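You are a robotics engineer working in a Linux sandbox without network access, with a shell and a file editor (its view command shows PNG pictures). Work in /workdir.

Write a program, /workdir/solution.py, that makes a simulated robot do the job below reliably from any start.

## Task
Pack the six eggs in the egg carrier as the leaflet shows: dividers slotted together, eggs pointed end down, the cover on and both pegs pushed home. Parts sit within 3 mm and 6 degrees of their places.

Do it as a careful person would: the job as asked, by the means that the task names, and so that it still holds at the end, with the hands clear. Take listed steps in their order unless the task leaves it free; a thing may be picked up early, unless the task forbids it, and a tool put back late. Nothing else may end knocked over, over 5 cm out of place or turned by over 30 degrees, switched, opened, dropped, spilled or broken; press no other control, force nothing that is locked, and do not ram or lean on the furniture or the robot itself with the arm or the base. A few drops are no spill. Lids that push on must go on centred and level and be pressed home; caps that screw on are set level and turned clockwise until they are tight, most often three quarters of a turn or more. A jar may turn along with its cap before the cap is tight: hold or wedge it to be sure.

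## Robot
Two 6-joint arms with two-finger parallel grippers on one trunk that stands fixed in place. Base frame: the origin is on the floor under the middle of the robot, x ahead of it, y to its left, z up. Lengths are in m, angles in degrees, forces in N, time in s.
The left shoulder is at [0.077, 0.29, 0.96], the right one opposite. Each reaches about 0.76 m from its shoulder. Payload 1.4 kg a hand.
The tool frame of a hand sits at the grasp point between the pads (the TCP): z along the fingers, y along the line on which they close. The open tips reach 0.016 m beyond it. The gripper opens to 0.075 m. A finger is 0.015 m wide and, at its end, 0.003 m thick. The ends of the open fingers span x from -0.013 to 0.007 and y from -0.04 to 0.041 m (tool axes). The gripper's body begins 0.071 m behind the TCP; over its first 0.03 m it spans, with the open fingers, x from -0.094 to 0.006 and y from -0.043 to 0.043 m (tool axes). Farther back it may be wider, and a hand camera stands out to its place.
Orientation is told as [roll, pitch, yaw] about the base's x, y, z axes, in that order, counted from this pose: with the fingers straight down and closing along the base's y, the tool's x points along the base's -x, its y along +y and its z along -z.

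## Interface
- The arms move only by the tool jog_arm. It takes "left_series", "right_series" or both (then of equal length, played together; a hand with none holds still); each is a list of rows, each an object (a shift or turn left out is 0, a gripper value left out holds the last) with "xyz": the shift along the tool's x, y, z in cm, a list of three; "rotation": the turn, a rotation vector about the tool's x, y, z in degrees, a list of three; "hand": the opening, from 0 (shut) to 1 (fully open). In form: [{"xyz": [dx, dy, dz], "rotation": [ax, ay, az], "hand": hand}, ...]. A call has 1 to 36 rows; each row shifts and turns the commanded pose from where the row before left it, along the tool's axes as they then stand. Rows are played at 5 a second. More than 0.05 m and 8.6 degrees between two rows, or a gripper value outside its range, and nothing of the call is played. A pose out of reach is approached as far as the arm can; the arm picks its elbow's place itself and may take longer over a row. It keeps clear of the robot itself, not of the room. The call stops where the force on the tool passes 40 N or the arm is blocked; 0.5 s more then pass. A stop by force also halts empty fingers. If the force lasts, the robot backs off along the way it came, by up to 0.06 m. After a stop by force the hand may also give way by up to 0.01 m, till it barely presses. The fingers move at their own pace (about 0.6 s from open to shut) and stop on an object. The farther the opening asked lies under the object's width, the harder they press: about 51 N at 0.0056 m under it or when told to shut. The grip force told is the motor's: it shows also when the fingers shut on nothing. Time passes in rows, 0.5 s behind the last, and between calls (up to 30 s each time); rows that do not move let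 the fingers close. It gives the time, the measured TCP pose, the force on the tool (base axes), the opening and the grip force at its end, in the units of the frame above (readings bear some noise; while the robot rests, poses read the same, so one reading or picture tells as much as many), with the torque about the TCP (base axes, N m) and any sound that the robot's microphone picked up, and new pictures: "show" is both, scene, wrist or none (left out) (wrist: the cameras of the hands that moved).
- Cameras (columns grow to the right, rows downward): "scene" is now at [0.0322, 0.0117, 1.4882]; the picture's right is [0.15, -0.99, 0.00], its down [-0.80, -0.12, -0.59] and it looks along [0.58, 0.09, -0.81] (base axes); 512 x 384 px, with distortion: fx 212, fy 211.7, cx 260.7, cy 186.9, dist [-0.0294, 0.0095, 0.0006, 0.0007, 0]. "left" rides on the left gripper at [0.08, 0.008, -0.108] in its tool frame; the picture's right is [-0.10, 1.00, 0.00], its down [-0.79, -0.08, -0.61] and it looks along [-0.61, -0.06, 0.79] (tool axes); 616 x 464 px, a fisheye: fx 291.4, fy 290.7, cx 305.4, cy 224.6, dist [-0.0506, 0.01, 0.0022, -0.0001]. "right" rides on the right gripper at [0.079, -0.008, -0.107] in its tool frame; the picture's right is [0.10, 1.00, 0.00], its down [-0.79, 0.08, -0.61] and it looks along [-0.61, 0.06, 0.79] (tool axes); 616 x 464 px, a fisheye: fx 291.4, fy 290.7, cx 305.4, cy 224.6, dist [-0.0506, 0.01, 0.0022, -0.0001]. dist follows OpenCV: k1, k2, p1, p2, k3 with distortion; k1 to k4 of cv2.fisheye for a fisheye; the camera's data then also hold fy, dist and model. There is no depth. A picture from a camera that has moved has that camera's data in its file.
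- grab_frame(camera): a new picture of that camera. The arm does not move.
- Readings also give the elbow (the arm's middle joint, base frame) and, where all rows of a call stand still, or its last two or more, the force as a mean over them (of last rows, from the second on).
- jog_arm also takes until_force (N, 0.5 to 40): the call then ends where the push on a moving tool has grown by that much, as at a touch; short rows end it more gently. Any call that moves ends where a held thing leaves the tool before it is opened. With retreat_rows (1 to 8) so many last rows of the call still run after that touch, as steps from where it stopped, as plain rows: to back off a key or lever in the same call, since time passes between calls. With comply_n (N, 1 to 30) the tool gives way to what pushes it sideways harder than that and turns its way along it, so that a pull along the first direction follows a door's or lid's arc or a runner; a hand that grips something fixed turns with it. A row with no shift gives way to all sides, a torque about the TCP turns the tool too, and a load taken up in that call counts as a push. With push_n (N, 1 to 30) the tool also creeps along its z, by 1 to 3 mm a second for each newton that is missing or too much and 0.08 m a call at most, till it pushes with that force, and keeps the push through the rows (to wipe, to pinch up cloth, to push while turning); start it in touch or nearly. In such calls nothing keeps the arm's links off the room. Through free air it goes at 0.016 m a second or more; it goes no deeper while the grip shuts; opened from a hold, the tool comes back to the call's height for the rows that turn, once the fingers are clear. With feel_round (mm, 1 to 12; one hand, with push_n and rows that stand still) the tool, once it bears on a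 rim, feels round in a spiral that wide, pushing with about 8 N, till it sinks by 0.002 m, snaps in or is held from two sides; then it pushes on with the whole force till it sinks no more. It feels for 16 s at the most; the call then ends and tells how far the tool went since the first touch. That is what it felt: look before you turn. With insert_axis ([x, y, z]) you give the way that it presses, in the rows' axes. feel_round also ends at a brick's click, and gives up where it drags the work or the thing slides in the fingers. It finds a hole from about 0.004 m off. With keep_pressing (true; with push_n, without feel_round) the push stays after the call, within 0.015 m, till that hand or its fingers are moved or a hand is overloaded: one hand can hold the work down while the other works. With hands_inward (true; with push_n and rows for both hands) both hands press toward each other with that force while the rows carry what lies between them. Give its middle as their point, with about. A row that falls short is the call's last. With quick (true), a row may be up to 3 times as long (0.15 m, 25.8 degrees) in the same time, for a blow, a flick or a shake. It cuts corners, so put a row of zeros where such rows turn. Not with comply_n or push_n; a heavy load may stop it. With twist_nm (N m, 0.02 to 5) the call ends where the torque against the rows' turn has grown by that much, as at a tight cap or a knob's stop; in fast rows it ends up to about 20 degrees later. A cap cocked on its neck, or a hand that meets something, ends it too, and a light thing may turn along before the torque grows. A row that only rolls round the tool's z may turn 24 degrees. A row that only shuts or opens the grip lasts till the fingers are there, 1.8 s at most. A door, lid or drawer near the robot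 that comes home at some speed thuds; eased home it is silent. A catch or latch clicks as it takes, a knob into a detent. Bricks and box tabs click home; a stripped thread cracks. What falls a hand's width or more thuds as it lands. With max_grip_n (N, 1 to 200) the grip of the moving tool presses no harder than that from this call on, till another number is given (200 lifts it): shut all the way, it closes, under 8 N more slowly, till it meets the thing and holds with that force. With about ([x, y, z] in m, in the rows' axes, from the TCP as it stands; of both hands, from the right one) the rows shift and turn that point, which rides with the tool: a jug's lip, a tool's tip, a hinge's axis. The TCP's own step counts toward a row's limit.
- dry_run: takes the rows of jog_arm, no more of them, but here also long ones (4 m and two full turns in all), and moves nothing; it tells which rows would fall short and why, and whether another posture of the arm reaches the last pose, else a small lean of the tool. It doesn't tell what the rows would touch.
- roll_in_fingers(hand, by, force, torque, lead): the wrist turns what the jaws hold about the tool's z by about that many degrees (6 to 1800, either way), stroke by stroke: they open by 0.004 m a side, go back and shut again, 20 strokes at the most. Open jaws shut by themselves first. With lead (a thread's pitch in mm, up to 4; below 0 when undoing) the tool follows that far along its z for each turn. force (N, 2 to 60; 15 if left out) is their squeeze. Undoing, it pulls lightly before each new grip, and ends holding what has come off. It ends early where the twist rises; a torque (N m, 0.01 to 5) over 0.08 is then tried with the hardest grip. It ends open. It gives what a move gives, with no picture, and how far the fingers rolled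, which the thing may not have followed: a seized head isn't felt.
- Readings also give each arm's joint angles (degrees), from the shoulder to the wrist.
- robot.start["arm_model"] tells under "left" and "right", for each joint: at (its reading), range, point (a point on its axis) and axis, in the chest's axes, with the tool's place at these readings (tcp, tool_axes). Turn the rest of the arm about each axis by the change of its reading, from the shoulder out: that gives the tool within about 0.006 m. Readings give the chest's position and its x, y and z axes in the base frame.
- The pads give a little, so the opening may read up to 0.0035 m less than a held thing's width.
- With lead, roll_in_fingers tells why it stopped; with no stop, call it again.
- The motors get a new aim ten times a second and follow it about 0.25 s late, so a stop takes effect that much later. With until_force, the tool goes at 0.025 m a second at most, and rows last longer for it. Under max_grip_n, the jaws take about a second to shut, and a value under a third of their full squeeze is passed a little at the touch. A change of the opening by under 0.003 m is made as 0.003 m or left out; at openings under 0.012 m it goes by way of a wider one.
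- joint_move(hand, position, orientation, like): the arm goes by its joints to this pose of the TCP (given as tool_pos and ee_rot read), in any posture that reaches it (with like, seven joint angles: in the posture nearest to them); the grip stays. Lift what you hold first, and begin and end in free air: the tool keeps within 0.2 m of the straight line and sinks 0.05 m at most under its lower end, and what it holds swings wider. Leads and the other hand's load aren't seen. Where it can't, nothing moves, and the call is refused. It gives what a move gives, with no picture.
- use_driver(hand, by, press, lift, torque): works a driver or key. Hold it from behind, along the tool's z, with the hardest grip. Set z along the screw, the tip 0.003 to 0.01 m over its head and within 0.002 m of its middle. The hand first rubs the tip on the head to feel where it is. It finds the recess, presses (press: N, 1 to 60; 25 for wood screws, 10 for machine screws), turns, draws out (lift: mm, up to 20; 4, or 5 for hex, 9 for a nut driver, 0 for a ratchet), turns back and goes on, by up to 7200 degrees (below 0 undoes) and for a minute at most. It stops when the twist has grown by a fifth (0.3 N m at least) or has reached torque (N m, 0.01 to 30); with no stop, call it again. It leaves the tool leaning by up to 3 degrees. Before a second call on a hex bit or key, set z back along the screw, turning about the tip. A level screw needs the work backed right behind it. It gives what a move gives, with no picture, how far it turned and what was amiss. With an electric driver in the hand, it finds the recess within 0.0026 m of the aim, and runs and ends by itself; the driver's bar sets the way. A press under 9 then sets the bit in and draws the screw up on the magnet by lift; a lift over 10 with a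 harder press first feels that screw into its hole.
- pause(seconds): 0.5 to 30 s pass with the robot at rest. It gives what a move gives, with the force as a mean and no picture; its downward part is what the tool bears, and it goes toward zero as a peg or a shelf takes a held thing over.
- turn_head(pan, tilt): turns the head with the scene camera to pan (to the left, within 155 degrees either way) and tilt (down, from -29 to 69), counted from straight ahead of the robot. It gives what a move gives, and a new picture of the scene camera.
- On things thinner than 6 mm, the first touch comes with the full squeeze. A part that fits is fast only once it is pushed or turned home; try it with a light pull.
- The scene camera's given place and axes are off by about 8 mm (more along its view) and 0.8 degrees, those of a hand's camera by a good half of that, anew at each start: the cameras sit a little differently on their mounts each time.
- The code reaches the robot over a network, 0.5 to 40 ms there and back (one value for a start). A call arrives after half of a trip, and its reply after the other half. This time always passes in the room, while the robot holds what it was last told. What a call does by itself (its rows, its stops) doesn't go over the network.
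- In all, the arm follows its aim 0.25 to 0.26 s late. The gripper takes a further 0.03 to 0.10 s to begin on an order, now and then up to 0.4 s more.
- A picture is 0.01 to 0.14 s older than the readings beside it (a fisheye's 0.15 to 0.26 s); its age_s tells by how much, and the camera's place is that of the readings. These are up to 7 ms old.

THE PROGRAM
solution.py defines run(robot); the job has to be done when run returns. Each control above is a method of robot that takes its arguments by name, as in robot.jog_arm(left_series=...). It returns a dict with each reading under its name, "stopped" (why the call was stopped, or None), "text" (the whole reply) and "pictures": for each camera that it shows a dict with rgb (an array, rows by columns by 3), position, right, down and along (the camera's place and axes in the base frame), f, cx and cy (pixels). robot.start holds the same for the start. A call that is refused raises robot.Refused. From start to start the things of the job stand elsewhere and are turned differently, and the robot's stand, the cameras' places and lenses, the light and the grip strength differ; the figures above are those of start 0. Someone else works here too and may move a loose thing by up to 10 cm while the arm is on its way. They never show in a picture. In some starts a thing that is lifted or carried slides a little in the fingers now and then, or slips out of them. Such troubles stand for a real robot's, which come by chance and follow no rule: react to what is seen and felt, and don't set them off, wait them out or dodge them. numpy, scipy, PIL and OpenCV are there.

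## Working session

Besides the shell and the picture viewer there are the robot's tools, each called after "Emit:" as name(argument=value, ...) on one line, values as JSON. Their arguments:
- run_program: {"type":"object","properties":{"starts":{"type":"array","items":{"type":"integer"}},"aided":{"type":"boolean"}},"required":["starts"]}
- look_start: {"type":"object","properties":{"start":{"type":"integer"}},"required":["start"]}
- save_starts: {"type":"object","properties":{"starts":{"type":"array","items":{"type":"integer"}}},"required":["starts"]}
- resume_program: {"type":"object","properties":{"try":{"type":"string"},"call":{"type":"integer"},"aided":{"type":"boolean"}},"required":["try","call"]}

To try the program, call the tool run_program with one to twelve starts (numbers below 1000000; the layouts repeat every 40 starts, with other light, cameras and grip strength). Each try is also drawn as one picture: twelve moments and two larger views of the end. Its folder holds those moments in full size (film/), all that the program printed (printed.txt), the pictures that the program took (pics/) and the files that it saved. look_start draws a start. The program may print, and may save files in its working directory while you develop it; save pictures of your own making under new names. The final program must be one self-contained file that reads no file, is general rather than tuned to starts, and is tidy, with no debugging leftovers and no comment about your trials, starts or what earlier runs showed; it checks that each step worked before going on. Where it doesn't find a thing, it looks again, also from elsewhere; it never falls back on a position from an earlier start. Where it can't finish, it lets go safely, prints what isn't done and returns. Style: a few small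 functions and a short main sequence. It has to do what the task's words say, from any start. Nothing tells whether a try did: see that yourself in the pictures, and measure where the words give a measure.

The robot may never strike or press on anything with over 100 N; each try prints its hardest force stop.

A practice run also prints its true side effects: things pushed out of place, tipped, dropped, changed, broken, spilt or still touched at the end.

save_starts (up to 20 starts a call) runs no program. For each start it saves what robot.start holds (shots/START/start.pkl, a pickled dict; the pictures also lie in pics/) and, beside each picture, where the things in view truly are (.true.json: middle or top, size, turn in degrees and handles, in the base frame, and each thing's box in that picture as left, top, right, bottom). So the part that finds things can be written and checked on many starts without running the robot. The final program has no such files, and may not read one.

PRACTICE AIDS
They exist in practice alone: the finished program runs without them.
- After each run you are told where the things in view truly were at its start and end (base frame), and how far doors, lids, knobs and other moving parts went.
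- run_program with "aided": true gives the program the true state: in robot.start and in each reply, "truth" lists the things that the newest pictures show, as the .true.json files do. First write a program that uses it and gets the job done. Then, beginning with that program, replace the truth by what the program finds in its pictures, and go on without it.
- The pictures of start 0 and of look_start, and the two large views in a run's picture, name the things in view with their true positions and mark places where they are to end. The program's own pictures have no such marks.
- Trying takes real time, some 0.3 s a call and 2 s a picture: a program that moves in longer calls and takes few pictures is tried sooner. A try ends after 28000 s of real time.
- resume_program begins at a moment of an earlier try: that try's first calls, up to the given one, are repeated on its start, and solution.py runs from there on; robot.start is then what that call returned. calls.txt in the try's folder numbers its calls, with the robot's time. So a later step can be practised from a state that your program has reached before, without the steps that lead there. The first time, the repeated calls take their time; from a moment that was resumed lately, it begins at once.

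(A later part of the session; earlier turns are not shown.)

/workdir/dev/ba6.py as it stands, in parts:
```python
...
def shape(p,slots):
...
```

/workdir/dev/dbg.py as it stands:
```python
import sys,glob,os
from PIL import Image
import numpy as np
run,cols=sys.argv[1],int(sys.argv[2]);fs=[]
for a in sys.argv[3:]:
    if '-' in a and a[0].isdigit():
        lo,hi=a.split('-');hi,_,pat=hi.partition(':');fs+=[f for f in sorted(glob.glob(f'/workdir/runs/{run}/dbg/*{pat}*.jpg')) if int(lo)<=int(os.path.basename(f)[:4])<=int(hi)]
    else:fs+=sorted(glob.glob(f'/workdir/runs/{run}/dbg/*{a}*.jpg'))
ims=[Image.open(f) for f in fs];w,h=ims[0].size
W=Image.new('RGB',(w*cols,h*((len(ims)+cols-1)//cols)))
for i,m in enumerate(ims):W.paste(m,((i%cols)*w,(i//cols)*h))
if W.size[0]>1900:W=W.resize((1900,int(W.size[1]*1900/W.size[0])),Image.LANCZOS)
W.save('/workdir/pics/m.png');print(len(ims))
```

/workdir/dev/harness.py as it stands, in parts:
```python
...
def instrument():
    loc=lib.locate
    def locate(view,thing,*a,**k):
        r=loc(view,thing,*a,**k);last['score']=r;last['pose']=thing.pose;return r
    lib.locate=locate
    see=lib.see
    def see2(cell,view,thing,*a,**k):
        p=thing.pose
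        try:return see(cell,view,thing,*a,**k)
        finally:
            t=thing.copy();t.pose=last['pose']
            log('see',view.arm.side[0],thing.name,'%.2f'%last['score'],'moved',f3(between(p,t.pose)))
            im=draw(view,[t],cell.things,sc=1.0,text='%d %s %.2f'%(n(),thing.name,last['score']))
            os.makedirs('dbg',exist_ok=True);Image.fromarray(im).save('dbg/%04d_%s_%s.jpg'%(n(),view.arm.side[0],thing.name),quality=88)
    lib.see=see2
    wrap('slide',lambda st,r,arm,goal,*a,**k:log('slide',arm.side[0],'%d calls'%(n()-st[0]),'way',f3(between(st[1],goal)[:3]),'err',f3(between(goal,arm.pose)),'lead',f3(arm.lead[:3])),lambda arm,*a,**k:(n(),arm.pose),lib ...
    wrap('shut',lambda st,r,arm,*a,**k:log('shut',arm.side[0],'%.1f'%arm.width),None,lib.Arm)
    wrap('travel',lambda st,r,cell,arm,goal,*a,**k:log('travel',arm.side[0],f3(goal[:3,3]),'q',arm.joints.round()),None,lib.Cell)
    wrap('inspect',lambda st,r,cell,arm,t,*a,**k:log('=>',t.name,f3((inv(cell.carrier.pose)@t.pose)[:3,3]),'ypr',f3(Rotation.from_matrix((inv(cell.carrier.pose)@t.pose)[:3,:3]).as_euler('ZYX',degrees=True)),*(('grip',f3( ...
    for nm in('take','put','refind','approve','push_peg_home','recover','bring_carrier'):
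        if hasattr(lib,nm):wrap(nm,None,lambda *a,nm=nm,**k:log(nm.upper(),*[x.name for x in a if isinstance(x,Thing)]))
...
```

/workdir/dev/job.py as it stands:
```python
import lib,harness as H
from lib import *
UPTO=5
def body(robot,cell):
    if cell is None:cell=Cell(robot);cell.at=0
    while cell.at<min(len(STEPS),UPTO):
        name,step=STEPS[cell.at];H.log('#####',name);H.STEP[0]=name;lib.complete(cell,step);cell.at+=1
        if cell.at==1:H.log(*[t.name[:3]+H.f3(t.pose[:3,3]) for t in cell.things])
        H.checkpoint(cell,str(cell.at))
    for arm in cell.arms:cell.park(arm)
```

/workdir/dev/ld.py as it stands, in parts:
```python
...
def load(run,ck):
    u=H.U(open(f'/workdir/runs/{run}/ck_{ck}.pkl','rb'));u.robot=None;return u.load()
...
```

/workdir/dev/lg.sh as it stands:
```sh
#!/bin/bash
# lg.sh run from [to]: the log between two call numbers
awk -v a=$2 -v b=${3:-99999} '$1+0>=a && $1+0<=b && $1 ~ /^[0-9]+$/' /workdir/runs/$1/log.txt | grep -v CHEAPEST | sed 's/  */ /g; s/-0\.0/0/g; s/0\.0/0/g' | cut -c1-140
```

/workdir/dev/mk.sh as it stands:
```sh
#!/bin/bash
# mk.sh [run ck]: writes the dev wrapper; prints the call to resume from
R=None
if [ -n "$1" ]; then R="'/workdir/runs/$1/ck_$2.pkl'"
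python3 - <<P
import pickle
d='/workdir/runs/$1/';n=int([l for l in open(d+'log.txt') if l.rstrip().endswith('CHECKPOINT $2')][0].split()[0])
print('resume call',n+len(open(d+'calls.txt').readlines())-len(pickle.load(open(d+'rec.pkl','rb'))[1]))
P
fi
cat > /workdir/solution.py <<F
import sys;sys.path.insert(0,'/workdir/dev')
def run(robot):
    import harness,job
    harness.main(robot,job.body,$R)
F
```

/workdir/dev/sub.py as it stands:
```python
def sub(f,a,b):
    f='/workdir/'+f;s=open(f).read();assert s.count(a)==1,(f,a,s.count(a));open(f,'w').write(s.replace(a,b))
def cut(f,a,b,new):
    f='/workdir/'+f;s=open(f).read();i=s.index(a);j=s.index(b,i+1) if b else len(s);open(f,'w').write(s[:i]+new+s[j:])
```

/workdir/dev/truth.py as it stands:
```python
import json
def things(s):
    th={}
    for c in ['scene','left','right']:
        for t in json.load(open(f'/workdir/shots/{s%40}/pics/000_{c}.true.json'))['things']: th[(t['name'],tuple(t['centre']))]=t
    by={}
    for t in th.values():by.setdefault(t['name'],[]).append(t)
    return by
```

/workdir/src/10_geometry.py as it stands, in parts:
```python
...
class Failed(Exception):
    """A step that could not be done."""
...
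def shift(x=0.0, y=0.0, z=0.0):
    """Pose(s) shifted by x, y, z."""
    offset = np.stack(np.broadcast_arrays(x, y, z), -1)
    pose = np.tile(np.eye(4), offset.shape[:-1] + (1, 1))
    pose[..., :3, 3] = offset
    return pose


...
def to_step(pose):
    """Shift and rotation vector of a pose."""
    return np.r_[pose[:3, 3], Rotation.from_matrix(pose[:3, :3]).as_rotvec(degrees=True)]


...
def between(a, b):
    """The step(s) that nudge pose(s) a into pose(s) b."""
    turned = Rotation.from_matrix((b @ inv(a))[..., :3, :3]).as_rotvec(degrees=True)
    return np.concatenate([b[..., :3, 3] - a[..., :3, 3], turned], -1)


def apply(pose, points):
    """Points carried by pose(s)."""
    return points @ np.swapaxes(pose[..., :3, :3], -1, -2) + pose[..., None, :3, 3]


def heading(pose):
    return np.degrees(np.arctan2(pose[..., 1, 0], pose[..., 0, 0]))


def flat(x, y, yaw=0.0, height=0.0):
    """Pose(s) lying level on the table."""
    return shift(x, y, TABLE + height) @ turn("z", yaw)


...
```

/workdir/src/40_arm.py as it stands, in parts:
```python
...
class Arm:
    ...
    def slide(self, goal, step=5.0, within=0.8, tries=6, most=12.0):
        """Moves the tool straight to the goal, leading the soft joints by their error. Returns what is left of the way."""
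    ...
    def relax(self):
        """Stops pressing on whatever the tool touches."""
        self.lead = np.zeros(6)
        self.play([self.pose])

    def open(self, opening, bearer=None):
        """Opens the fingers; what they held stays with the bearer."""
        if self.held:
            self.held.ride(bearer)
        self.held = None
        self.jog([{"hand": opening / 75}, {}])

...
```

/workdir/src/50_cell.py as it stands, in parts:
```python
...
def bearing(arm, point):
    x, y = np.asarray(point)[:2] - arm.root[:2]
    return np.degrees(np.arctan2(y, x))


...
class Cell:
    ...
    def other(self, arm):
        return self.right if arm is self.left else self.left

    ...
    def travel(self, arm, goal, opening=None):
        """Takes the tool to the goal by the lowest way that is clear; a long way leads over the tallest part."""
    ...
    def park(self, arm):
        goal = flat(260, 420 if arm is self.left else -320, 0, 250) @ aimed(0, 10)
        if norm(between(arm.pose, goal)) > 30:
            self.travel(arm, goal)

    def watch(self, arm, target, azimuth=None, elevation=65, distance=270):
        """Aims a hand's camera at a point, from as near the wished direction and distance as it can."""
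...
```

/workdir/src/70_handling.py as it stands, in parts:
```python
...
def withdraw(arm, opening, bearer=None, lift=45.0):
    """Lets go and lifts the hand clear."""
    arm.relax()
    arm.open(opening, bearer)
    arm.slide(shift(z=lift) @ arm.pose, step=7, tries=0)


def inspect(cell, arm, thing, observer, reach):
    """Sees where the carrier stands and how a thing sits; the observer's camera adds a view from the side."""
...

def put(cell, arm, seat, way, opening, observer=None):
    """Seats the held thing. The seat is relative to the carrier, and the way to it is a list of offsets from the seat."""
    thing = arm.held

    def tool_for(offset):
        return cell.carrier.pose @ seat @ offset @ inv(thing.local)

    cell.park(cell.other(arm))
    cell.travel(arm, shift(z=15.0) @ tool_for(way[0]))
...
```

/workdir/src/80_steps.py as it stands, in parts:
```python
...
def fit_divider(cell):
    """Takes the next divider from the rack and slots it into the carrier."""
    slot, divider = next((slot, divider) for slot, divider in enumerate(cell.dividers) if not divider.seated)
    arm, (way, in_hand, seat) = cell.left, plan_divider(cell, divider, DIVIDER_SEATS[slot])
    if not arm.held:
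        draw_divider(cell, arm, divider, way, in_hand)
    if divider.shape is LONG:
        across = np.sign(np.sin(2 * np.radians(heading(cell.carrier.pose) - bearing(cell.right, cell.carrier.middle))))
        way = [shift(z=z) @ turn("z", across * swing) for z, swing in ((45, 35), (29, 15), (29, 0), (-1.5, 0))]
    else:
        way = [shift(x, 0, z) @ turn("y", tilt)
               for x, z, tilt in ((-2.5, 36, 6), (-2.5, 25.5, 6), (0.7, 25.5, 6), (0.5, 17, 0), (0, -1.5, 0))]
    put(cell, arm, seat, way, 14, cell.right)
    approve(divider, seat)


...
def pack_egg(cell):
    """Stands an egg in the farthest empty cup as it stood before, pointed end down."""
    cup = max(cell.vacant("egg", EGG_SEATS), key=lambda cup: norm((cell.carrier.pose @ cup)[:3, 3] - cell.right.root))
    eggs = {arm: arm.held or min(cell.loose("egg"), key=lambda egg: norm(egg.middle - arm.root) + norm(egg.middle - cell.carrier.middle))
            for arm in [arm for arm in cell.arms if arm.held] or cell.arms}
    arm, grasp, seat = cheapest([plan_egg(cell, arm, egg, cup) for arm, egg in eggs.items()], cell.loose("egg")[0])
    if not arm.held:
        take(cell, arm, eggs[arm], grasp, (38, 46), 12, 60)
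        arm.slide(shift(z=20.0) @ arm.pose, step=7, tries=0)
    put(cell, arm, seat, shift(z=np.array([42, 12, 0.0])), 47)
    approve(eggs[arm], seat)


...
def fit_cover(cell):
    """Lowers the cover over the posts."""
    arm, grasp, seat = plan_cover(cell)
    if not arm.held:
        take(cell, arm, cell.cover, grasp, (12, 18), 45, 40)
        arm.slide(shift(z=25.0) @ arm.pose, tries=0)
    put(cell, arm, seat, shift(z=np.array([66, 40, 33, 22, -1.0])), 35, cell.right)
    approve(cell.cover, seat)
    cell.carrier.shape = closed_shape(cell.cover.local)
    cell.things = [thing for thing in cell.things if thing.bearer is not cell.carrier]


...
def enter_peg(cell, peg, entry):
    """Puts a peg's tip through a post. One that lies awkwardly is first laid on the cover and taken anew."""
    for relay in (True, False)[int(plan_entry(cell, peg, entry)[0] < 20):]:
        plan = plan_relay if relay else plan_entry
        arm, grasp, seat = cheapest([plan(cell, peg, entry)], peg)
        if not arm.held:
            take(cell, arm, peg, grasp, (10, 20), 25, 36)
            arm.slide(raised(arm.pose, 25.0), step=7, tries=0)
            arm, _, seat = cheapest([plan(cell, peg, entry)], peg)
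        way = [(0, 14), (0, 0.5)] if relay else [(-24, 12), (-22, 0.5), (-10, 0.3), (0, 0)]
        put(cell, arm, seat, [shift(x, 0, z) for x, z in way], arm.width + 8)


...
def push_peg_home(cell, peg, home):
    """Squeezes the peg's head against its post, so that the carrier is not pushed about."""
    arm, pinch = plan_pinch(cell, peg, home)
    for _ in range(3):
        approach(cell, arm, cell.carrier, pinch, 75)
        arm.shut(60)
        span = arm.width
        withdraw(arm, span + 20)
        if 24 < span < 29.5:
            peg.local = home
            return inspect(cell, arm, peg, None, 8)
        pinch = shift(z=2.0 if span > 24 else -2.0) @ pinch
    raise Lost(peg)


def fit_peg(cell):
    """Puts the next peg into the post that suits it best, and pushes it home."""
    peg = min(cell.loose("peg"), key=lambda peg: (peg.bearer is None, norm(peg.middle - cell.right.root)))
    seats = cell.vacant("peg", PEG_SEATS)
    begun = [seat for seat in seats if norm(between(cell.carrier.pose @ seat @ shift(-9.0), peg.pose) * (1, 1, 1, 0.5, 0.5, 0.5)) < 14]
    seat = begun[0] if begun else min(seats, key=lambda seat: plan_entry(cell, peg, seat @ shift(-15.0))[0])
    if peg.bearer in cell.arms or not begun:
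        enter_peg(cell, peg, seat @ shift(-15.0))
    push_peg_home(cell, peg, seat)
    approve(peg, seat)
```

```bash
cd /workdir; cat > dev/rel.py <<'E'
"""rel.py RUN pat calls..: true pose of a thing relative to the carrier"""
from lib import *
run,pat=sys.argv[1:3];st,log=pickle.load(open(f'/workdir/runs/{run}/rec.pkl','rb'))
for c in map(int,sys.argv[3:]):
    T=log[c-1][2].get('truth') or [];C=[t for t in T if t['name']=='egg carrier']
    if not C:print(c,'-');continue
    C=flat(*np.array(C[0]['centre'][:2])*1000,C[0]['yaw'])
    print(c,C[:2,3],*['%s y%.0f t%s'%(apply(inv(C),np.array([t['centre']])*1000)[0].round(1),(t['yaw']-heading(C)+90)%180-90,t['tilt']) for t in T if pat in t['name']])
E
python3 dev/rel.py 019_start1 cover 1038 1043 1055 1090 1102 1148 1161 1216 1228;  dev/lg.sh 019_start1 1235 1330 | grep "=>" | cut -c1-100; python3 dev/dbg.py 019_start1 2 1090-1090 1102-1102
```

```text
1038 [354. 140.] [  2.  -1. 112.] y0 t0
1043 [354. 140.] [  1.  -2. 107.] y0 t0
1055 [354. 140.] [  2.  -1. 104.] y0 t0
1090 [354. 140.] [  2.  -2. 106.] y0 t0
1102 [355. 140.] [  2.  -3. 104.] y0 t0
1148 [355. 140.] [  2.  -3. 107.] y0 t0
1161 [355. 140.] [  2.  -2. 104.] y0 t1
1216 [355. 140.] [  2.  -2. 105.] y0 t0
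1228 [355. 140.] [  2.  -1. 104.] y0 t1
1242 => cover [-0.5 -0.2 108.4] ypr [179.9 0.1 0.2] grip [-0.1 0 54.0] F [-0.3 1.0 -2.8]
1247 => cover [0 -0.3 109.5] ypr [-180 0.1 0.2] grip [-0.1 0 54.0] F [-1.1 -0.8 -1.7]
1260 => cover [-0.3 -0.3 83.9] ypr [-179.9 -0.2 -0.1] grip [-0.1 0 53.9] F [-1.1 1.4 -2.1]
1265 => cover [1.1 0.1 76.4] ypr [-179.9 0.1 -0.2] grip [0 0 53.9] F [0.2 0.7 -1.3]
1277 => cover [-0.9 -0.4 66.2] ypr [-180 0.1 0.1] grip [-0.1 0 53.9] F [1.1 -0.5 -2.1]
1290 => cover [-1.3 0.8 44.3] ypr [-179.9 0.1 0.5] grip [-0.1 0 53.9] F [0.2 -0.2 1.4]
1302 => cover [-1.4 1.0 43.8] ypr [-179.8 0.1 0.8] F [2.0 -1.1 0]
2
```

View /workdir/pics/m.png

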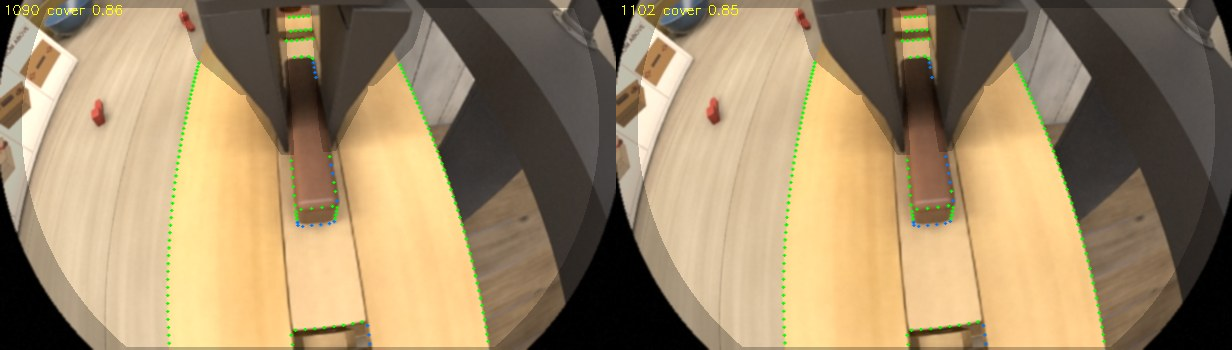

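```bash
cd /workdir; python3 - <<'E'
import sys;sys.path.insert(0,'/workdir/dev')
from sub import *
cut('src/70_handling.py','def put(',None,'''def follow(cell, arm, goals, observer):
    """Takes the held thing through goals that are relative to the carrier. Backs out if it is blocked."""
    thing, passed = arm.held, []

    def tool_for(goal):
        return cell.carrier.pose @ goal @ inv(thing.local)

    try:
        for goal in goals:
            arm.slide(tool_for(goal), step=4, within=0.6, most=8)
            inspect(cell, arm, thing, observer, 5)
            error = between(arm.pose, tool_for(goal))
            if max(norm(error[:3]), norm(error[3:])) > 4:
                break
            passed.append(goal)
    finally:
        if len(passed) < len(goals):
            arm.relax()
            for goal in passed[::-1] or goals[:1]:
                arm.slide(tool_for(goal), tries=0)
    return len(passed) == len(goals)


def put(cell, arm, seat, way, opening, observer=None, doubt=(0.0, 0.0, 0.0)):
    """Seats the held thing. The seat is relative to the carrier, and the way to it is a list of offsets from the seat.

    If the thing is blocked, the way is tried again a little to either side, by steps of the doubt.
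    """
    thing = arm.held
    cell.park(cell.other(arm))
    cell.travel(arm, shift(z=15.0) @ cell.carrier.pose @ seat @ way[0] @ inv(thing.local))
    if observer:
        cell.watch(observer, thing.middle - (0, 0, 30), None, 35, 250)
    for side in (0, 1, -1, 2, -2):
        inspect(cell, arm, thing, observer, 16)
        if follow(cell, arm, seat @ shift(*side * np.array(doubt)) @ np.array(way), observer):
            withdraw(arm, opening, cell.carrier)
            return inspect(cell, arm, thing, observer, 8)
    raise Failed(f"the {thing.name} does not go into its place")


def sits(thing, seat, arm):
    """Whether a thing is in its seat as far as the arm's camera can tell, that is, across its line of sight."""
    centre = shift(*thing.shape.middle)
    error = to_step(inv(seat @ centre) @ thing.local @ centre)
    error *= (thing.name != "divider", 1, 1, 1, 1, thing.shape is not EGG)
    ray = (inv(thing.pose @ centre) @ arm.pose @ arm.mount)[:3, 3]
    return norm(np.cross(error[:3], ray / norm(ray))) < 2.8 and norm(error[:3]) < 7 and norm(error[3:]) < 5


def approve(cell, arm, thing, seat):
    """Marks a thing as done if the arm's camera has seen it in its seat, or does so from another side."""
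    for turned in (-40, 40, None):
        if sits(thing, seat, arm):
            thing.seated, thing.local = True, thing.local if thing.shape is COVER else seat
            return
        if turned is None:
            raise Failed(f"the {thing.name} does not sit right")
        cell.park(cell.other(arm))
        cell.watch(arm, thing.middle, bearing(arm, thing.middle) + turned, 55, 220)
        inspect(cell, arm, thing, None, 8)
''')
sub('src/80_steps.py','''    put(cell, arm, seat, way, 14, cell.right)
    approve(divider, seat)''','''    put(cell, arm, seat, way, 14, cell.right, (0.6, 0.8, 0))
    approve(cell, cell.right, divider, seat)''')
sub('src/80_steps.py','approve(eggs[arm], seat)','approve(cell, arm, eggs[arm], seat)')
sub('src/80_steps.py''',''', 35, cell.right)
    approve(cell.cover, seat)''',''', 35, cell.right, (1.3, 0, 0))
    approve(cell, cell.right, cell.cover, seat)''')
sub('src/80_steps.py','for x, z in way], arm.width + 8)','for x, z in way], arm.width + 8, None, (0, 0.7, 0.3))')
sub('src/80_steps.py','''            return inspect(cell, arm, peg, None, 8)
''','''            inspect(cell, arm, peg, None, 8)
            return approve(cell, arm, peg, home)
''')
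sub('src/80_steps.py','''    push_peg_home(cell, peg, seat)
    approve(peg, seat)''','''    push_peg_home(cell, peg, seat)''')
sub('dev/job.py','UPTO=5','UPTO=14')
sub('dev/harness.py',"for nm in('take','put'","for nm in('approach','put'")
E
dev/mk.sh
```

```text
(no output)
```

Emit:
run_program(starts=[5,6,7,8,9,10,11,12,13,14,15,16], aided=true)

```text
start 5: the program ran to its end; ended at 375 s after 354 calls; force stops 3, the hardest at 40 N; side effects: none; picture: runs/033_start5/film.png
truly, at the start (base frame, m): egg carrier middle [0.494, 0.03, 0.791], turned 169.0 degrees; long divider middle [0.56, 0.34, 0.76], turned -90.0 degrees; short divider middle [0.61, 0.34, 0.76], turned -90.0 degrees; short divider middle [0.66, 0.34, 0.76], turned -90.0 degrees; brown egg middle [0.397, -0.175, 0.774], turned -90.0 degrees; brown egg middle [0.472, -0.175, 0.774], turned -90.0 degrees; brown egg middle [0.397, -0.25, 0.774], turned -90.0 degrees; brown egg middle [0.472, -0.25, 0.774], turned -90.0 degrees; brown egg middle [0.56, -0.407, 0.768], turned 106.0 degrees; brown egg middle [0.472, -0.325, 0.774], turned -90.0 degrees; carrier cover middle [0.443, 0.294, 0.768], turned -93.0 degrees; locking peg middle [0.543, -0.101, 0.75], turned 73.0 degrees; locking peg middle [0.588, -0.234, 0.75], turned -88.0 degrees
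truly, at the end (base frame, m): egg carrier middle [0.405, -0.002, 0.791], turned -91.0 degrees; long divider middle [0.405, -0.003, 0.772], turned 89.0 degrees; short divider middle [0.611, 0.34, 0.76], turned -90.0 degrees; short divider middle [0.66, 0.34, 0.76], turned -90.0 degrees; brown egg middle [0.397, -0.175, 0.774], turned -90.0 degrees; brown egg middle [0.472, -0.175, 0.774], turned -90.0 degrees; brown egg middle [0.397, -0.25, 0.774], turned -90.0 degrees; brown egg middle [0.472, -0.25, 0.774], turned -90.0 degrees; brown egg middle [0.56, -0.407, 0.768], turned 106.0 degrees; brown egg middle [0.472, -0.325, 0.774], turned -90.0 degrees; carrier cover middle [0.443, 0.294, 0.768], turned -93.0 degrees; locking peg middle [0.543, -0.101, 0.75], turned 73.0 degrees; locking peg middle [0.588, -0.234, 0.75], turned -88.0 degrees
227 divider 2 of 3 / slide : the left arm was stopped: stopped in row 1 (left hand): the force on the tool passed its limit at 40 N (the readings are from after the stop); the commanded pose is now the measured one
233 divider 2 of 3 / slide : the left arm was stopped: stopped in row 1 (left hand): the force on the tool passed its limit at 40 N (the readings are from after the stop); the commanded pose is now the measured one
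239 divider 2 of 3 / slide : the left arm was stopped: stopped in row 1 (left hand): the force on the tool passed its limit at 40 N (the readings are from after the stop); the commanded pose is now the measured one
EXC Failed('the divider or its place is out of reach')
cpu 46

start 6: the program ran to its end; ended at 1668 s after 1978 calls; force stops 0; side effects: market peg is still touched; picture: runs/033_start6/film.png
truly, at the start (base frame, m): egg carrier middle [0.554, 0.059, 0.791], turned -145.0 degrees; long divider middle [0.56, 0.39, 0.76], turned -90.0 degrees; short divider middle [0.61, 0.39, 0.76], turned -90.0 degrees; short divider middle [0.66, 0.39, 0.76], turned -90.0 degrees; brown egg middle [0.397, -0.125, 0.774], turned -90.0 degrees; brown egg middle [0.472, -0.125, 0.774], turned -90.0 degrees; brown egg middle [0.397, -0.2, 0.774], turned -90.0 degrees; brown egg middle [0.472, -0.2, 0.774], turned -90.0 degrees; brown egg middle [0.397, -0.275, 0.774], turned -90.0 degrees; brown egg middle [0.472, -0.275, 0.774], turned -90.0 degrees; carrier cover middle [0.437, 0.427, 0.768], turned -100.0 degrees; locking peg middle [0.563, -0.133, 0.75], turned -105.0 degrees; locking peg middle [0.564, -0.266, 0.75], turned 135.0 degrees
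truly, at the end (base frame, m): egg carrier middle [0.411, 0.03, 0.791], turned -94.0 degrees; carrier cover middle [0.411, 0.029, 0.813], turned 85.0 degrees; locking peg middle [0.394, 0.142, 0.83], turned 86.0 degrees; locking peg middle [0.404, -0.068, 0.83], turned -95.0 degrees
1555 peg 2 of 2 / put : the peg does not go into its place
1643 peg 2 of 2 / put : the peg does not go into its place
1749 peg 2 of 2 / put : the peg does not go into its place
1862 peg 2 of 2 / put : the peg does not go into its place
1978 peg 2 of 2 / put : the peg does not go into its place
EXC Failed('the peg does not go into its place')
cpu 100

start 7: the program ran to its end; ended at 1331 s after 1495 calls; force stops 0; side effects: none; picture: runs/033_start7/film.png
truly, at the start (base frame, m): egg carrier middle [0.493, 0.088, 0.791], turned 74.0 degrees; long divider middle [0.51, 0.39, 0.76], turned -90.0 degrees; short divider middle [0.56, 0.39, 0.76], turned -90.0 degrees; short divider middle [0.61, 0.39, 0.76], turned -90.0 degrees; brown egg middle [0.347, -0.125, 0.774], turned -90.0 degrees; brown egg middle [0.505, -0.108, 0.768], turned 114.0 degrees; brown egg middle [0.347, -0.2, 0.774], turned -90.0 degrees; brown egg middle [0.422, -0.2, 0.774], turned -90.0 degrees; brown egg middle [0.347, -0.275, 0.774], turned -90.0 degrees; brown egg middle [0.422, -0.275, 0.774], turned -90.0 degrees; carrier cover middle [0.387, 0.463, 0.768], turned 75.0 degrees; locking peg middle [0.661, -0.087, 0.75], turned 21.0 degrees; locking peg middle [0.627, -0.205, 0.75], turned -90.0 degrees
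truly, at the end (base frame, m): egg carrier middle [0.358, 0.036, 0.791], turned 91.0 degrees; carrier cover middle [0.357, 0.036, 0.812], turned -89.0 degrees; locking peg middle [0.357, 0.132, 0.828], turned 91.0 degrees; locking peg middle [0.36, -0.06, 0.828], turned -89.0 degrees
cpu 109

start 8: the program ran to its end; ended at 1249 s after 1322 calls; force stops 0; side effects: none; picture: runs/033_start8/film.png
truly, at the start (base frame, m): egg carrier middle [0.466, 0.039, 0.791], turned -162.0 degrees; long divider middle [0.46, 0.39, 0.76], turned -90.0 degrees; short divider middle [0.51, 0.39, 0.76], turned -90.0 degrees; short divider middle [0.56, 0.39, 0.76], turned -90.0 degrees; brown egg middle [0.297, -0.125, 0.774], turned -90.0 degrees; brown egg middle [0.372, -0.125, 0.774], turned -90.0 degrees; brown egg middle [0.297, -0.2, 0.774], turned -90.0 degrees; brown egg middle [0.372, -0.2, 0.774], turned -90.0 degrees; brown egg middle [0.297, -0.275, 0.774], turned -90.0 degrees; brown egg middle [0.372, -0.275, 0.774], turned -90.0 degrees; carrier cover middle [0.337, 0.331, 0.768], turned -100.0 degrees; locking peg middle [0.46, -0.134, 0.75], turned 49.0 degrees; locking peg middle [0.538, -0.256, 0.75], turned -124.0 degrees
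truly, at the end (base frame, m): egg carrier middle [0.327, 0.041, 0.791], turned 90.0 degrees; carrier cover middle [0.326, 0.043, 0.812], turned 90.0 degrees; locking peg middle [0.327, 0.139, 0.828], turned 90.0 degrees; locking peg middle [0.327, -0.055, 0.828], turned -90.0 degrees
44 bringing the carrier near / approach : the carrier is not where it was
cpu 82

start 9: the program ran to its end; ended at 1275 s after 1381 calls; force stops 0; side effects: none; picture: runs/033_start9/film.png
truly, at the start (base frame, m): egg carrier middle [0.463, 0.078, 0.791], turned 52.0 degrees; long divider middle [0.51, 0.34, 0.76], turned -90.0 degrees; short divider middle [0.56, 0.34, 0.76], turned -90.0 degrees; short divider middle [0.61, 0.34, 0.76], turned -90.0 degrees; brown egg middle [0.347, -0.175, 0.774], turned -90.0 degrees; brown egg middle [0.422, -0.175, 0.774], turned -90.0 degrees; brown egg middle [0.347, -0.25, 0.774], turned -90.0 degrees; brown egg middle [0.422, -0.25, 0.774], turned -90.0 degrees; brown egg middle [0.347, -0.325, 0.774], turned -90.0 degrees; brown egg middle [0.422, -0.325, 0.774], turned -90.0 degrees; carrier cover middle [0.372, 0.383, 0.768], turned 78.0 degrees; locking peg middle [0.539, -0.238, 0.75], turned -120.0 degrees; locking peg middle [0.561, -0.342, 0.75], turned 150.0 degrees
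truly, at the end (base frame, m): egg carrier middle [0.353, -0.005, 0.791], turned 89.0 degrees; carrier cover middle [0.352, -0.006, 0.812], turned -91.0 degrees; locking peg middle [0.351, -0.101, 0.828], turned -91.0 degrees; locking peg middle [0.355, 0.091, 0.828], turned 89.0 degrees
1181 peg 2 of 2 / approach : the peg is not where it was
cpu 86

start 10: the program ran to its end; ended at 1341 s after 1498 calls; force stops 0; side effects: none; picture: runs/033_start10/film.png
truly, at the start (base frame, m): egg carrier middle [0.525, 0.041, 0.791], turned 130.0 degrees; long divider middle [0.51, 0.34, 0.76], turned -90.0 degrees; short divider middle [0.56, 0.34, 0.76], turned -90.0 degrees; short divider middle [0.61, 0.34, 0.76], turned -90.0 degrees; brown egg middle [0.347, -0.175, 0.774], turned -90.0 degrees; brown egg middle [0.422, -0.175, 0.774], turned -90.0 degrees; brown egg middle [0.347, -0.25, 0.774], turned -90.0 degrees; brown egg middle [0.422, -0.25, 0.774], turned -90.0 degrees; brown egg middle [0.347, -0.325, 0.774], turned -90.0 degrees; brown egg middle [0.422, -0.325, 0.774], turned -90.0 degrees; carrier cover middle [0.367, 0.352, 0.768], turned 77.0 degrees; locking peg middle [0.52, -0.166, 0.75], turned -39.0 degrees; locking peg middle [0.611, -0.208, 0.75], turned -103.0 degrees
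truly, at the end (base frame, m): egg carrier middle [0.355, -0.001, 0.791], turned 90.0 degrees; carrier cover middle [0.354, -0.002, 0.812], turned -90.0 degrees; locking peg middle [0.356, -0.097, 0.828], turned -90.0 degrees; locking peg middle [0.354, 0.095, 0.828], turned 90.0 degrees
cpu 90

start 11: the program ran to its end; ended at 1322 s after 1480 calls; force stops 0; side effects: none; picture: runs/033_start11/film.png
truly, at the start (base frame, m): egg carrier middle [0.541, 0.118, 0.791], turned 73.0 degrees; long divider middle [0.56, 0.44, 0.76], turned -90.0 degrees; short divider middle [0.61, 0.44, 0.76], turned -90.0 degrees; short divider middle [0.66, 0.44, 0.76], turned -90.0 degrees; brown egg middle [0.397, -0.075, 0.774], turned -90.0 degrees; brown egg middle [0.591, -0.109, 0.768], turned 1.0 degrees; brown egg middle [0.397, -0.15, 0.774], turned -90.0 degrees; brown egg middle [0.472, -0.15, 0.774], turned -90.0 degrees; brown egg middle [0.397, -0.225, 0.774], turned -90.0 degrees; brown egg middle [0.472, -0.225, 0.774], turned -90.0 degrees; carrier cover middle [0.408, 0.39, 0.768], turned -86.0 degrees; locking peg middle [0.543, -0.198, 0.75], turned 92.0 degrees; locking peg middle [0.727, -0.278, 0.75], turned 137.0 degrees
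truly, at the end (base frame, m): egg carrier middle [0.407, 0.09, 0.791], turned 90.0 degrees; carrier cover middle [0.406, 0.089, 0.812], turned 90.0 degrees; locking peg middle [0.408, -0.006, 0.828], turned -89.0 degrees; locking peg middle [0.405, 0.186, 0.828], turned 90.0 degrees
cpu 83

start 12: the program ran to its end; ended at 1346 s after 1468 calls; force stops 0; side effects: none; picture: runs/033_start12/film.png
truly, at the start (base frame, m): egg carrier middle [0.447, 0.162, 0.791], turned -108.0 degrees; long divider middle [0.51, 0.44, 0.76], turned -90.0 degrees; short divider middle [0.56, 0.44, 0.76], turned -90.0 degrees; short divider middle [0.61, 0.44, 0.76], turned -90.0 degrees; brown egg middle [0.347, -0.075, 0.774], turned -90.0 degrees; brown egg middle [0.422, -0.075, 0.774], turned -90.0 degrees; brown egg middle [0.347, -0.15, 0.774], turned -90.0 degrees; brown egg middle [0.422, -0.15, 0.774], turned -90.0 degrees; brown egg middle [0.348, -0.285, 0.768], turned -148.0 degrees; brown egg middle [0.422, -0.225, 0.774], turned -90.0 degrees; carrier cover middle [0.381, 0.451, 0.768], turned -93.0 degrees; locking peg middle [0.573, -0.029, 0.75], turned 160.0 degrees; locking peg middle [0.571, -0.134, 0.75], turned 102.0 degrees
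truly, at the end (base frame, m): egg carrier middle [0.353, 0.087, 0.791], turned -89.0 degrees; carrier cover middle [0.352, 0.086, 0.812], turned 91.0 degrees; locking peg middle [0.352, 0.183, 0.828], turned 91.0 degrees; locking peg middle [0.355, -0.009, 0.828], turned -89.0 degrees
1250 peg 2 of 2 / inspect : the carrier is not where it was
cpu 93

start 13: the program ran to its end; ended at 343 s after 340 calls; force stops 0; side effects: none; picture: runs/033_start13/film.png
truly, at the start (base frame, m): egg carrier middle [0.554, 0.133, 0.791], turned 44.0 degrees; long divider middle [0.56, 0.44, 0.76], turned -90.0 degrees; short divider middle [0.61, 0.44, 0.76], turned -90.0 degrees; short divider middle [0.66, 0.44, 0.76], turned -90.0 degrees; brown egg middle [0.397, -0.075, 0.774], turned -90.0 degrees; brown egg middle [0.472, -0.075, 0.774], turned -90.0 degrees; brown egg middle [0.397, -0.15, 0.774], turned -90.0 degrees; brown egg middle [0.472, -0.15, 0.774], turned -90.0 degrees; brown egg middle [0.397, -0.225, 0.774], turned -90.0 degrees; brown egg middle [0.472, -0.225, 0.774], turned -90.0 degrees; carrier cover middle [0.407, 0.443, 0.768], turned -87.0 degrees; locking peg middle [0.658, -0.028, 0.75], turned -156.0 degrees; locking peg middle [0.593, -0.188, 0.75], turned -84.0 degrees
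truly, at the end (base frame, m): egg carrier middle [0.41, 0.089, 0.791], turned 89.0 degrees; long divider middle [0.411, 0.089, 0.772], turned 89.0 degrees; short divider middle [0.609, 0.44, 0.76], turned -90.0 degrees; short divider middle [0.66, 0.44, 0.76], turned -90.0 degrees; brown egg middle [0.397, -0.075, 0.774], turned -90.0 degrees; brown egg middle [0.472, -0.075, 0.774], turned -90.0 degrees; brown egg middle [0.397, -0.15, 0.774], turned -90.0 degrees; brown egg middle [0.472, -0.15, 0.774], turned -90.0 degrees; brown egg middle [0.397, -0.225, 0.774], turned -90.0 degrees; brown egg middle [0.472, -0.225, 0.774], turned -90.0 degrees; carrier cover middle [0.407, 0.443, 0.768], turned -87.0 degrees; locking peg middle [0.658, -0.028, 0.75], turned -156.0 degrees; locking peg middle [0.593, -0.188, 0.75], turned -84.0 degrees
EXC Failed('the divider or its place is out of reach')
cpu 51

start 14: the program ran to its end; ended at 902 s after 941 calls; force stops 0; side effects: none; picture: runs/033_start14/film.png
truly, at the start (base frame, m): egg carrier middle [0.404, 0.103, 0.791], turned 177.0 degrees; long divider middle [0.41, 0.44, 0.76], turned -90.0 degrees; short divider middle [0.46, 0.44, 0.76], turned -90.0 degrees; short divider middle [0.51, 0.44, 0.76], turned -90.0 degrees; brown egg middle [0.247, -0.075, 0.774], turned -90.0 degrees; brown egg middle [0.322, -0.075, 0.774], turned -90.0 degrees; brown egg middle [0.247, -0.15, 0.774], turned -90.0 degrees; brown egg middle [0.322, -0.15, 0.774], turned -90.0 degrees; brown egg middle [0.247, -0.225, 0.774], turned -90.0 degrees; brown egg middle [0.322, -0.225, 0.774], turned -90.0 degrees; carrier cover middle [0.289, 0.506, 0.768], turned -101.0 degrees; locking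 peg middle [0.434, -0.12, 0.75], turned 68.0 degrees; locking peg middle [0.442, -0.296, 0.75], turned -154.0 degrees
truly, at the end (base frame, m): egg carrier middle [0.341, 0.09, 0.791], turned -90.0 degrees; long divider middle [0.341, 0.09, 0.772], turned 91.0 degrees; short divider middle [0.34, 0.121, 0.772], turned -180.0 degrees; short divider middle [0.341, 0.059, 0.772], turned -180.0 degrees; brown egg middle [0.372, 0.152, 0.774], turned -12.0 degrees; brown egg middle [0.31, 0.151, 0.774], turned -123.0 degrees; brown egg middle [0.372, 0.09, 0.774], turned -53.0 degrees; brown egg middle [0.31, 0.089, 0.774], turned -78.0 degrees; brown egg middle [0.247, -0.225, 0.774], turned -90.0 degrees; brown egg middle [0.322, -0.225, 0.774], turned -90.0 degrees; carrier cover middle [0.289, 0.506, 0.768], turned -101.0 degrees; locking peg middle [0.434, -0.12, 0.75], turned 68.0 degrees; locking peg middle [0.442, -0.296, 0.75], turned -154.0 degrees
609 egg 3 of 6 / approach : the egg is not where it was
941 egg 5 of 6 / travel : no clear way for the left arm
941 egg 5 of 6 / travel : no clear way for the left arm
941 egg 5 of 6 / travel : no clear way for the left arm
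941 egg 5 of 6 / travel : no clear way for the left arm
EXC Failed('no clear way for the left arm')
cpu 81

start 15: the program did not end by itself; ended at 1144 s after 1202 calls; force stops 0; side effects: none; picture: runs/033_start15/film.png
truly, at the start (base frame, m): egg carrier middle [0.401, 0.015, 0.791], turned -76.0 degrees; long divider middle [0.46, 0.29, 0.76], turned -90.0 degrees; short divider middle [0.51, 0.29, 0.76], turned -90.0 degrees; short divider middle [0.56, 0.29, 0.76], turned -90.0 degrees; brown egg middle [0.297, -0.225, 0.774], turned -90.0 degrees; brown egg middle [0.372, -0.225, 0.774], turned -90.0 degrees; brown egg middle [0.297, -0.3, 0.774], turned -90.0 degrees; brown egg middle [0.372, -0.3, 0.774], turned -90.0 degrees; brown egg middle [0.281, -0.511, 0.768], turned 173.0 degrees; brown egg middle [0.372, -0.375, 0.774], turned -90.0 degrees; carrier cover middle [0.346, 0.381, 0.768], turned 98.0 degrees; locking peg middle [0.561, -0.219, 0.75], turned -128.0 degrees; locking peg middle [0.558, -0.322, 0.75], turned -145.0 degrees
truly, at the end (base frame, m): egg carrier middle [0.33, -0.002, 0.791], turned -90.0 degrees; carrier cover middle [0.329, -0.002, 0.812], turned -89.0 degrees; locking peg middle [0.561, -0.219, 0.75], turned -128.0 degrees; locking peg middle [0.331, -0.098, 0.828], turned -90.0 degrees; leaflet middle [0.747, -0.07, 0.873], turned -100.0 degrees
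758 egg 5 of 6 / travel : the right arm was stopped: stopped in row 9 (right hand): the held thing left the tool; the commanded pose is now the measured one
762 egg 5 of 6 / inspect : the egg is not where it was

start 16: the program ran to its end; ended at 855 s after 874 calls; force stops 1, the hardest at 40 N; side effects: none; picture: runs/033_start16/film.png
truly, at the start (base frame, m): egg carrier middle [0.485, 0.181, 0.791], turned 35.0 degrees; long divider middle [0.46, 0.49, 0.76], turned -90.0 degrees; short divider middle [0.51, 0.49, 0.76], turned -90.0 degrees; short divider middle [0.56, 0.49, 0.76], turned -90.0 degrees; brown egg middle [0.297, -0.025, 0.774], turned -90.0 degrees; brown egg middle [0.372, -0.025, 0.774], turned -90.0 degrees; brown egg middle [0.297, -0.1, 0.774], turned -90.0 degrees; brown egg middle [0.372, -0.1, 0.774], turned -90.0 degrees; brown egg middle [0.297, -0.175, 0.774], turned -90.0 degrees; brown egg middle [0.372, -0.175, 0.774], turned -90.0 degrees; carrier cover middle [0.328, 0.497, 0.768], turned 100.0 degrees; locking peg middle [0.472, -0.008, 0.75], turned -97.0 degrees; locking peg middle [0.546, -0.077, 0.75], turned -72.0 degrees
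truly, at the end (base frame, m): egg carrier middle [0.343, 0.154, 0.791], turned 92.0 degrees; long divider middle [0.343, 0.154, 0.772], turned 92.0 degrees; short divider middle [0.342, 0.185, 0.772], turned 2.0 degrees; short divider middle [0.344, 0.123, 0.772], turned 2.0 degrees; brown egg middle [0.372, 0.217, 0.774], turned -113.0 degrees; brown egg middle [0.31, 0.215, 0.774], turned -10.0 degrees; brown egg middle [0.374, 0.155, 0.774], turned -77.0 degrees; brown egg middle [0.312, 0.153, 0.774], turned 16.0 degrees; brown egg middle [0.301, -0.175, 0.776], turned -97.0 degrees; brown egg middle [0.372, -0.175, 0.774], turned -90.0 degrees; carrier cover middle [0.328, 0.497, 0.768], turned 100.0 degrees; locking peg middle [0.472, -0.008, 0.75], turned -97.0 degrees; locking peg middle [0.546, -0.077, 0.75], turned -72.0 degrees
682 egg 4 of 6 / approach : the egg is not where it was
812 egg 5 of 6 / approach : the egg is not where it was
830 egg 5 of 6 / approach : the egg is not where it was
850 egg 5 of 6 / travel : the left arm was stopped: stopped in row 3 (left hand): the force on the tool passed its limit at 40 N (the readings are from after the stop); the commanded pose is now the measured one
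861 egg 5 of 6 / approach : the egg is not where it was
874 egg 5 of 6 / travel : the right arm was stopped: stopped in row 4 (right hand): the arm was blocked; the commanded pose is now the measured one
EXC Failed('the right arm was stopped: stopped in row 4 (right hand): the arm was blocked; the commanded pose is now the measured one')
cpu 59
```

```bash
cd /workdir; ls runs | tail -13; dev/lg.sh 033_start5 195 260 | cut -c1-130; tail -5 runs/033_start15/log.txt | cut -c1-150; tail -3 runs/033_start15/calls.txt | cut -c1-200; cat runs/033_start15/printed.txt | tail -3 | cut -c1-200
```

```text
032_start4
033_start10
033_start11
033_start12
033_start13
033_start14
033_start15
033_start16
033_start5
033_start6
033_start7
033_start8
033_start9
 205 slide l 14 calls way [1.0 -0.3 -29.6] err [0 -0.3 1.8 -0.1 0.1 0.1] lead [-0.4 0.3 -8.0]
 208 see l carrier 0.93 moved [-0.2 0.8 -0.8 -0.1 0.1 0.1]
 208 => divider [-1.1 -0.2 21.2] ypr [-0.1 0 0] grip [2.5 -0.1 28.5] F [0.3 0.7 4.0]
 217 slide l 7 calls way [0 0 45.0] err [-0.9 -0.2 -0.4 0.1 0.1 -0.1] lead [2.2 -0.3 5.9]
 220 see l carrier 0.94 moved [0.5 -0.2 0.9 0 0.2 -0.1]
 220 see r divider 0.79 moved [-0.2 -2.4 -0.2 0 -0.1 0.1]
 220 => divider [-3.7 0.1 21.6] ypr [0 -0.2 0.4] F [0 0.1 -1.7]
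 220 APPROVE divider
 220 CHECKPOINT 3
 220 ##### divider 2 of 3
 220 APPROACH divider
 221 travel r [260 -320 990] q [ -3. -16. 116. 69. -2. 4.]
 222 travel l [606.8 329.9 832.9] q [ -3. 72. 29. 76. 1. -91.]
 224 see l rack 0.75 moved [9.7 0.5 3.5 0.4 -0.1 0]
 227 FAILED in slide : the left arm was stopped: stopped in row 1 (left hand): the force on the tool passed its limit at 40 N (the
 227 RECOVER
 233 FAILED in slide : the left arm was stopped: stopped in row 1 (left hand): the force on the tool passed its limit at 40 N (the
 233 RECOVER
 239 FAILED in slide : the left arm was stopped: stopped in row 1 (left hand): the force on the tool passed its limit at 40 N (the
 239 RECOVER
 246 slide l 6 calls way [0.6 -0.2 40] err [-9.3 -0.5 -4.5 0 0.8 -0.2] lead [-3.4 1.2 -9.1]
 246 APPROACH divider
 247 travel l [614.4 329.9 836.3] q [ -3. 68. 29. 73. 2. -91.]
 249 see l rack 0.86 moved [-0.1 0.2 -0.8 -0.2 -0.1 0.1]
1202      see r peg 0.84 moved [-0.1 0.1 0.2 -0.0 0.0 -1.0]
1202    => peg [96.0 -0.2 78.8] ypr [179.1 0.3 2.1] F [0.6 -0.1 -0.1]
1202    APPROVE peg
1202  CHECKPOINT 13
1202  ##### peg 2 of 2
1200 1143.0 s jog_arm
1201 1144.0 s pause
1202 1144.0 s grab_frame
758 egg 5 of 6 / travel : the right arm was stopped: stopped in row 9 (right hand): the held thing left the tool; the commanded pose is now the measured one
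762 egg 5 of 6 / inspect : the egg is not where it was
```

```bash
cd /workdir; dev/lg.sh 033_start13 195 345 | cut -c1-130 | head -60
```

```text
 201 slide l 14 calls way [1.1 0.9 -0.1] err [1.2 -0.9 1.6 0 -0.1 -0.1] lead [-1.1 0 0.8]
 204 see l carrier 0.90 moved [-0.3 -0.2 0.2 0 0.2 0.1]
 204 => divider [-1.1 -1.3 50.4] ypr [-0.1 0.1 -0.3] grip [0.6 -0.3 27.9] F [-0.2 -0.9 0.3]
 218 slide l 14 calls way [-1.3 0.8 -31.9] err [0.7 0.2 1.5 -0.2 -0.2 0] lead [-2.6 0.9 -8.0]
 221 see l carrier 0.91 moved [0.5 1.0 -0.7 0.1 0 0.1]
 221 => divider [-1.0 -0.3 20.8] ypr [-0.2 0.3 -0.2] grip [0.6 -0.2 27.9] F [-1.0 0.3 4.0]
 230 slide l 7 calls way [0 0 45.0] err [1.0 -0.5 0.3 -0.2 -0.2 -0.1] lead [-1.0 -0.6 3.6]
 233 see l carrier 0.93 moved [0.1 -0.1 1.1 0 0.1 0]
 233 see r divider 0.81 moved [-0.3 -2.3 -0.8 0 -0.1 -0.2]
 233 => divider [-2.8 -0.5 20.7] ypr [-0.1 0.3 -0.3] F [-0.2 -0.5 -0.9]
 233 APPROVE divider
 233 CHECKPOINT 3
 233 ##### divider 2 of 3
 233 APPROACH divider
 234 travel r [260 -320 990] q [ -5. -15. 116. 69. -0. 4.]
 235 travel l [604.9 432.0 832.0] q [ 9. 74. 24. 77. -0. -97.]
 237 see l rack 0.85 moved [7.4 1.1 2.5 0 -0.1 0]
 248 slide l 11 calls way [8.8 3.3 -22.0] err [-5.8 -0.4 -4.3 0 0.9 0] lead [12.0 4.4 10.4]
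 250 see l rack 0.87 moved [3.4 -0.5 -0.2 0.3 0.1 0]
 261 slide l 11 calls way [10.1 -0.2 -17.8] err [-0.9 1.0 7.8 0.1 -1.3 0] lead [12.0 4.0 5.3]
 263 see l rack 0.86 moved [-4.3 -1.5 -1.4 0.1 0 0]
 272 slide l 9 calls way [-3.9 -2.5 -9.2] err [1.9 -0.7 0.9 0.2 -0.1 -0.1] lead [7.0 3.7 0.4]
 274 see l rack 0.88 moved [4.2 0 0.3 0.1 0 0]
 282 slide l 8 calls way [7.8 0.9 2.4] err [-12.9 -2.2 -14.0 -0.4 2.9 0] lead [12.0 6.4 12.0]
 284 see l rack 0.87 moved [0.6 0.9 1.1 0.1 0 0.1]
 291 slide l 6 calls way [2.8 1.2 -5.2] err [-5.9 0.2 -10.1 -0.1 0.3 -0.3] lead [3.5 3.2 -2.1]
 293 shut l 0
 302 slide l 7 calls way [0 0 45.0] err [0.1 -0.1 -2.0 -0.2 0.2 0.1] lead [10.6 5.2 5.6]
 302 RECOVER
 309 slide l 6 calls way [-4.1 -0.7 39.6] err [-0.2 -1.9 -5.4 -0.1 0.2 -0.2] lead [10.8 4.6 6.2]
 309 REFIND divider
 310 travel l [530.9 459.6 949.8] q [ 21. 35. 68. 54. -15. -32.]
 313 travel l [546.5 391.6 949.8] q [ 9. 31. 73. 49. 9. 20.]
 316 travel l [290 420 1000] q [ 28. -8. 107. 68. -5. -25.]
 319 travel l [370 400 990] q [ 22. -10. 115. 45. -10. -17.]
 322 travel l [400 160 1000] q [-27. -3. 107. 42. 9. 17.]
 325 travel l [290 130 1000] q [-39. -2. 103. 66. 7. 30.]
 328 travel l [260 420 990] q [ 31. -13. 114. 68. -5. -29.]
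 329 travel r [280 -130 1000] q [ 37. 1. 98. 72. -7. -36.]
 332 travel r [400 -110 1000] q [ 34. 6. 97. 46. -16. -25.]
 335 travel r [400 -310 990] q [ -1. -7. 113. 40. -0. 0.]
 338 travel r [290 -320 1000] q [ -4. -11. 110. 69. -0. 3.]
 340 RECOVER
 340 RECOVER
 340 RECOVER
```

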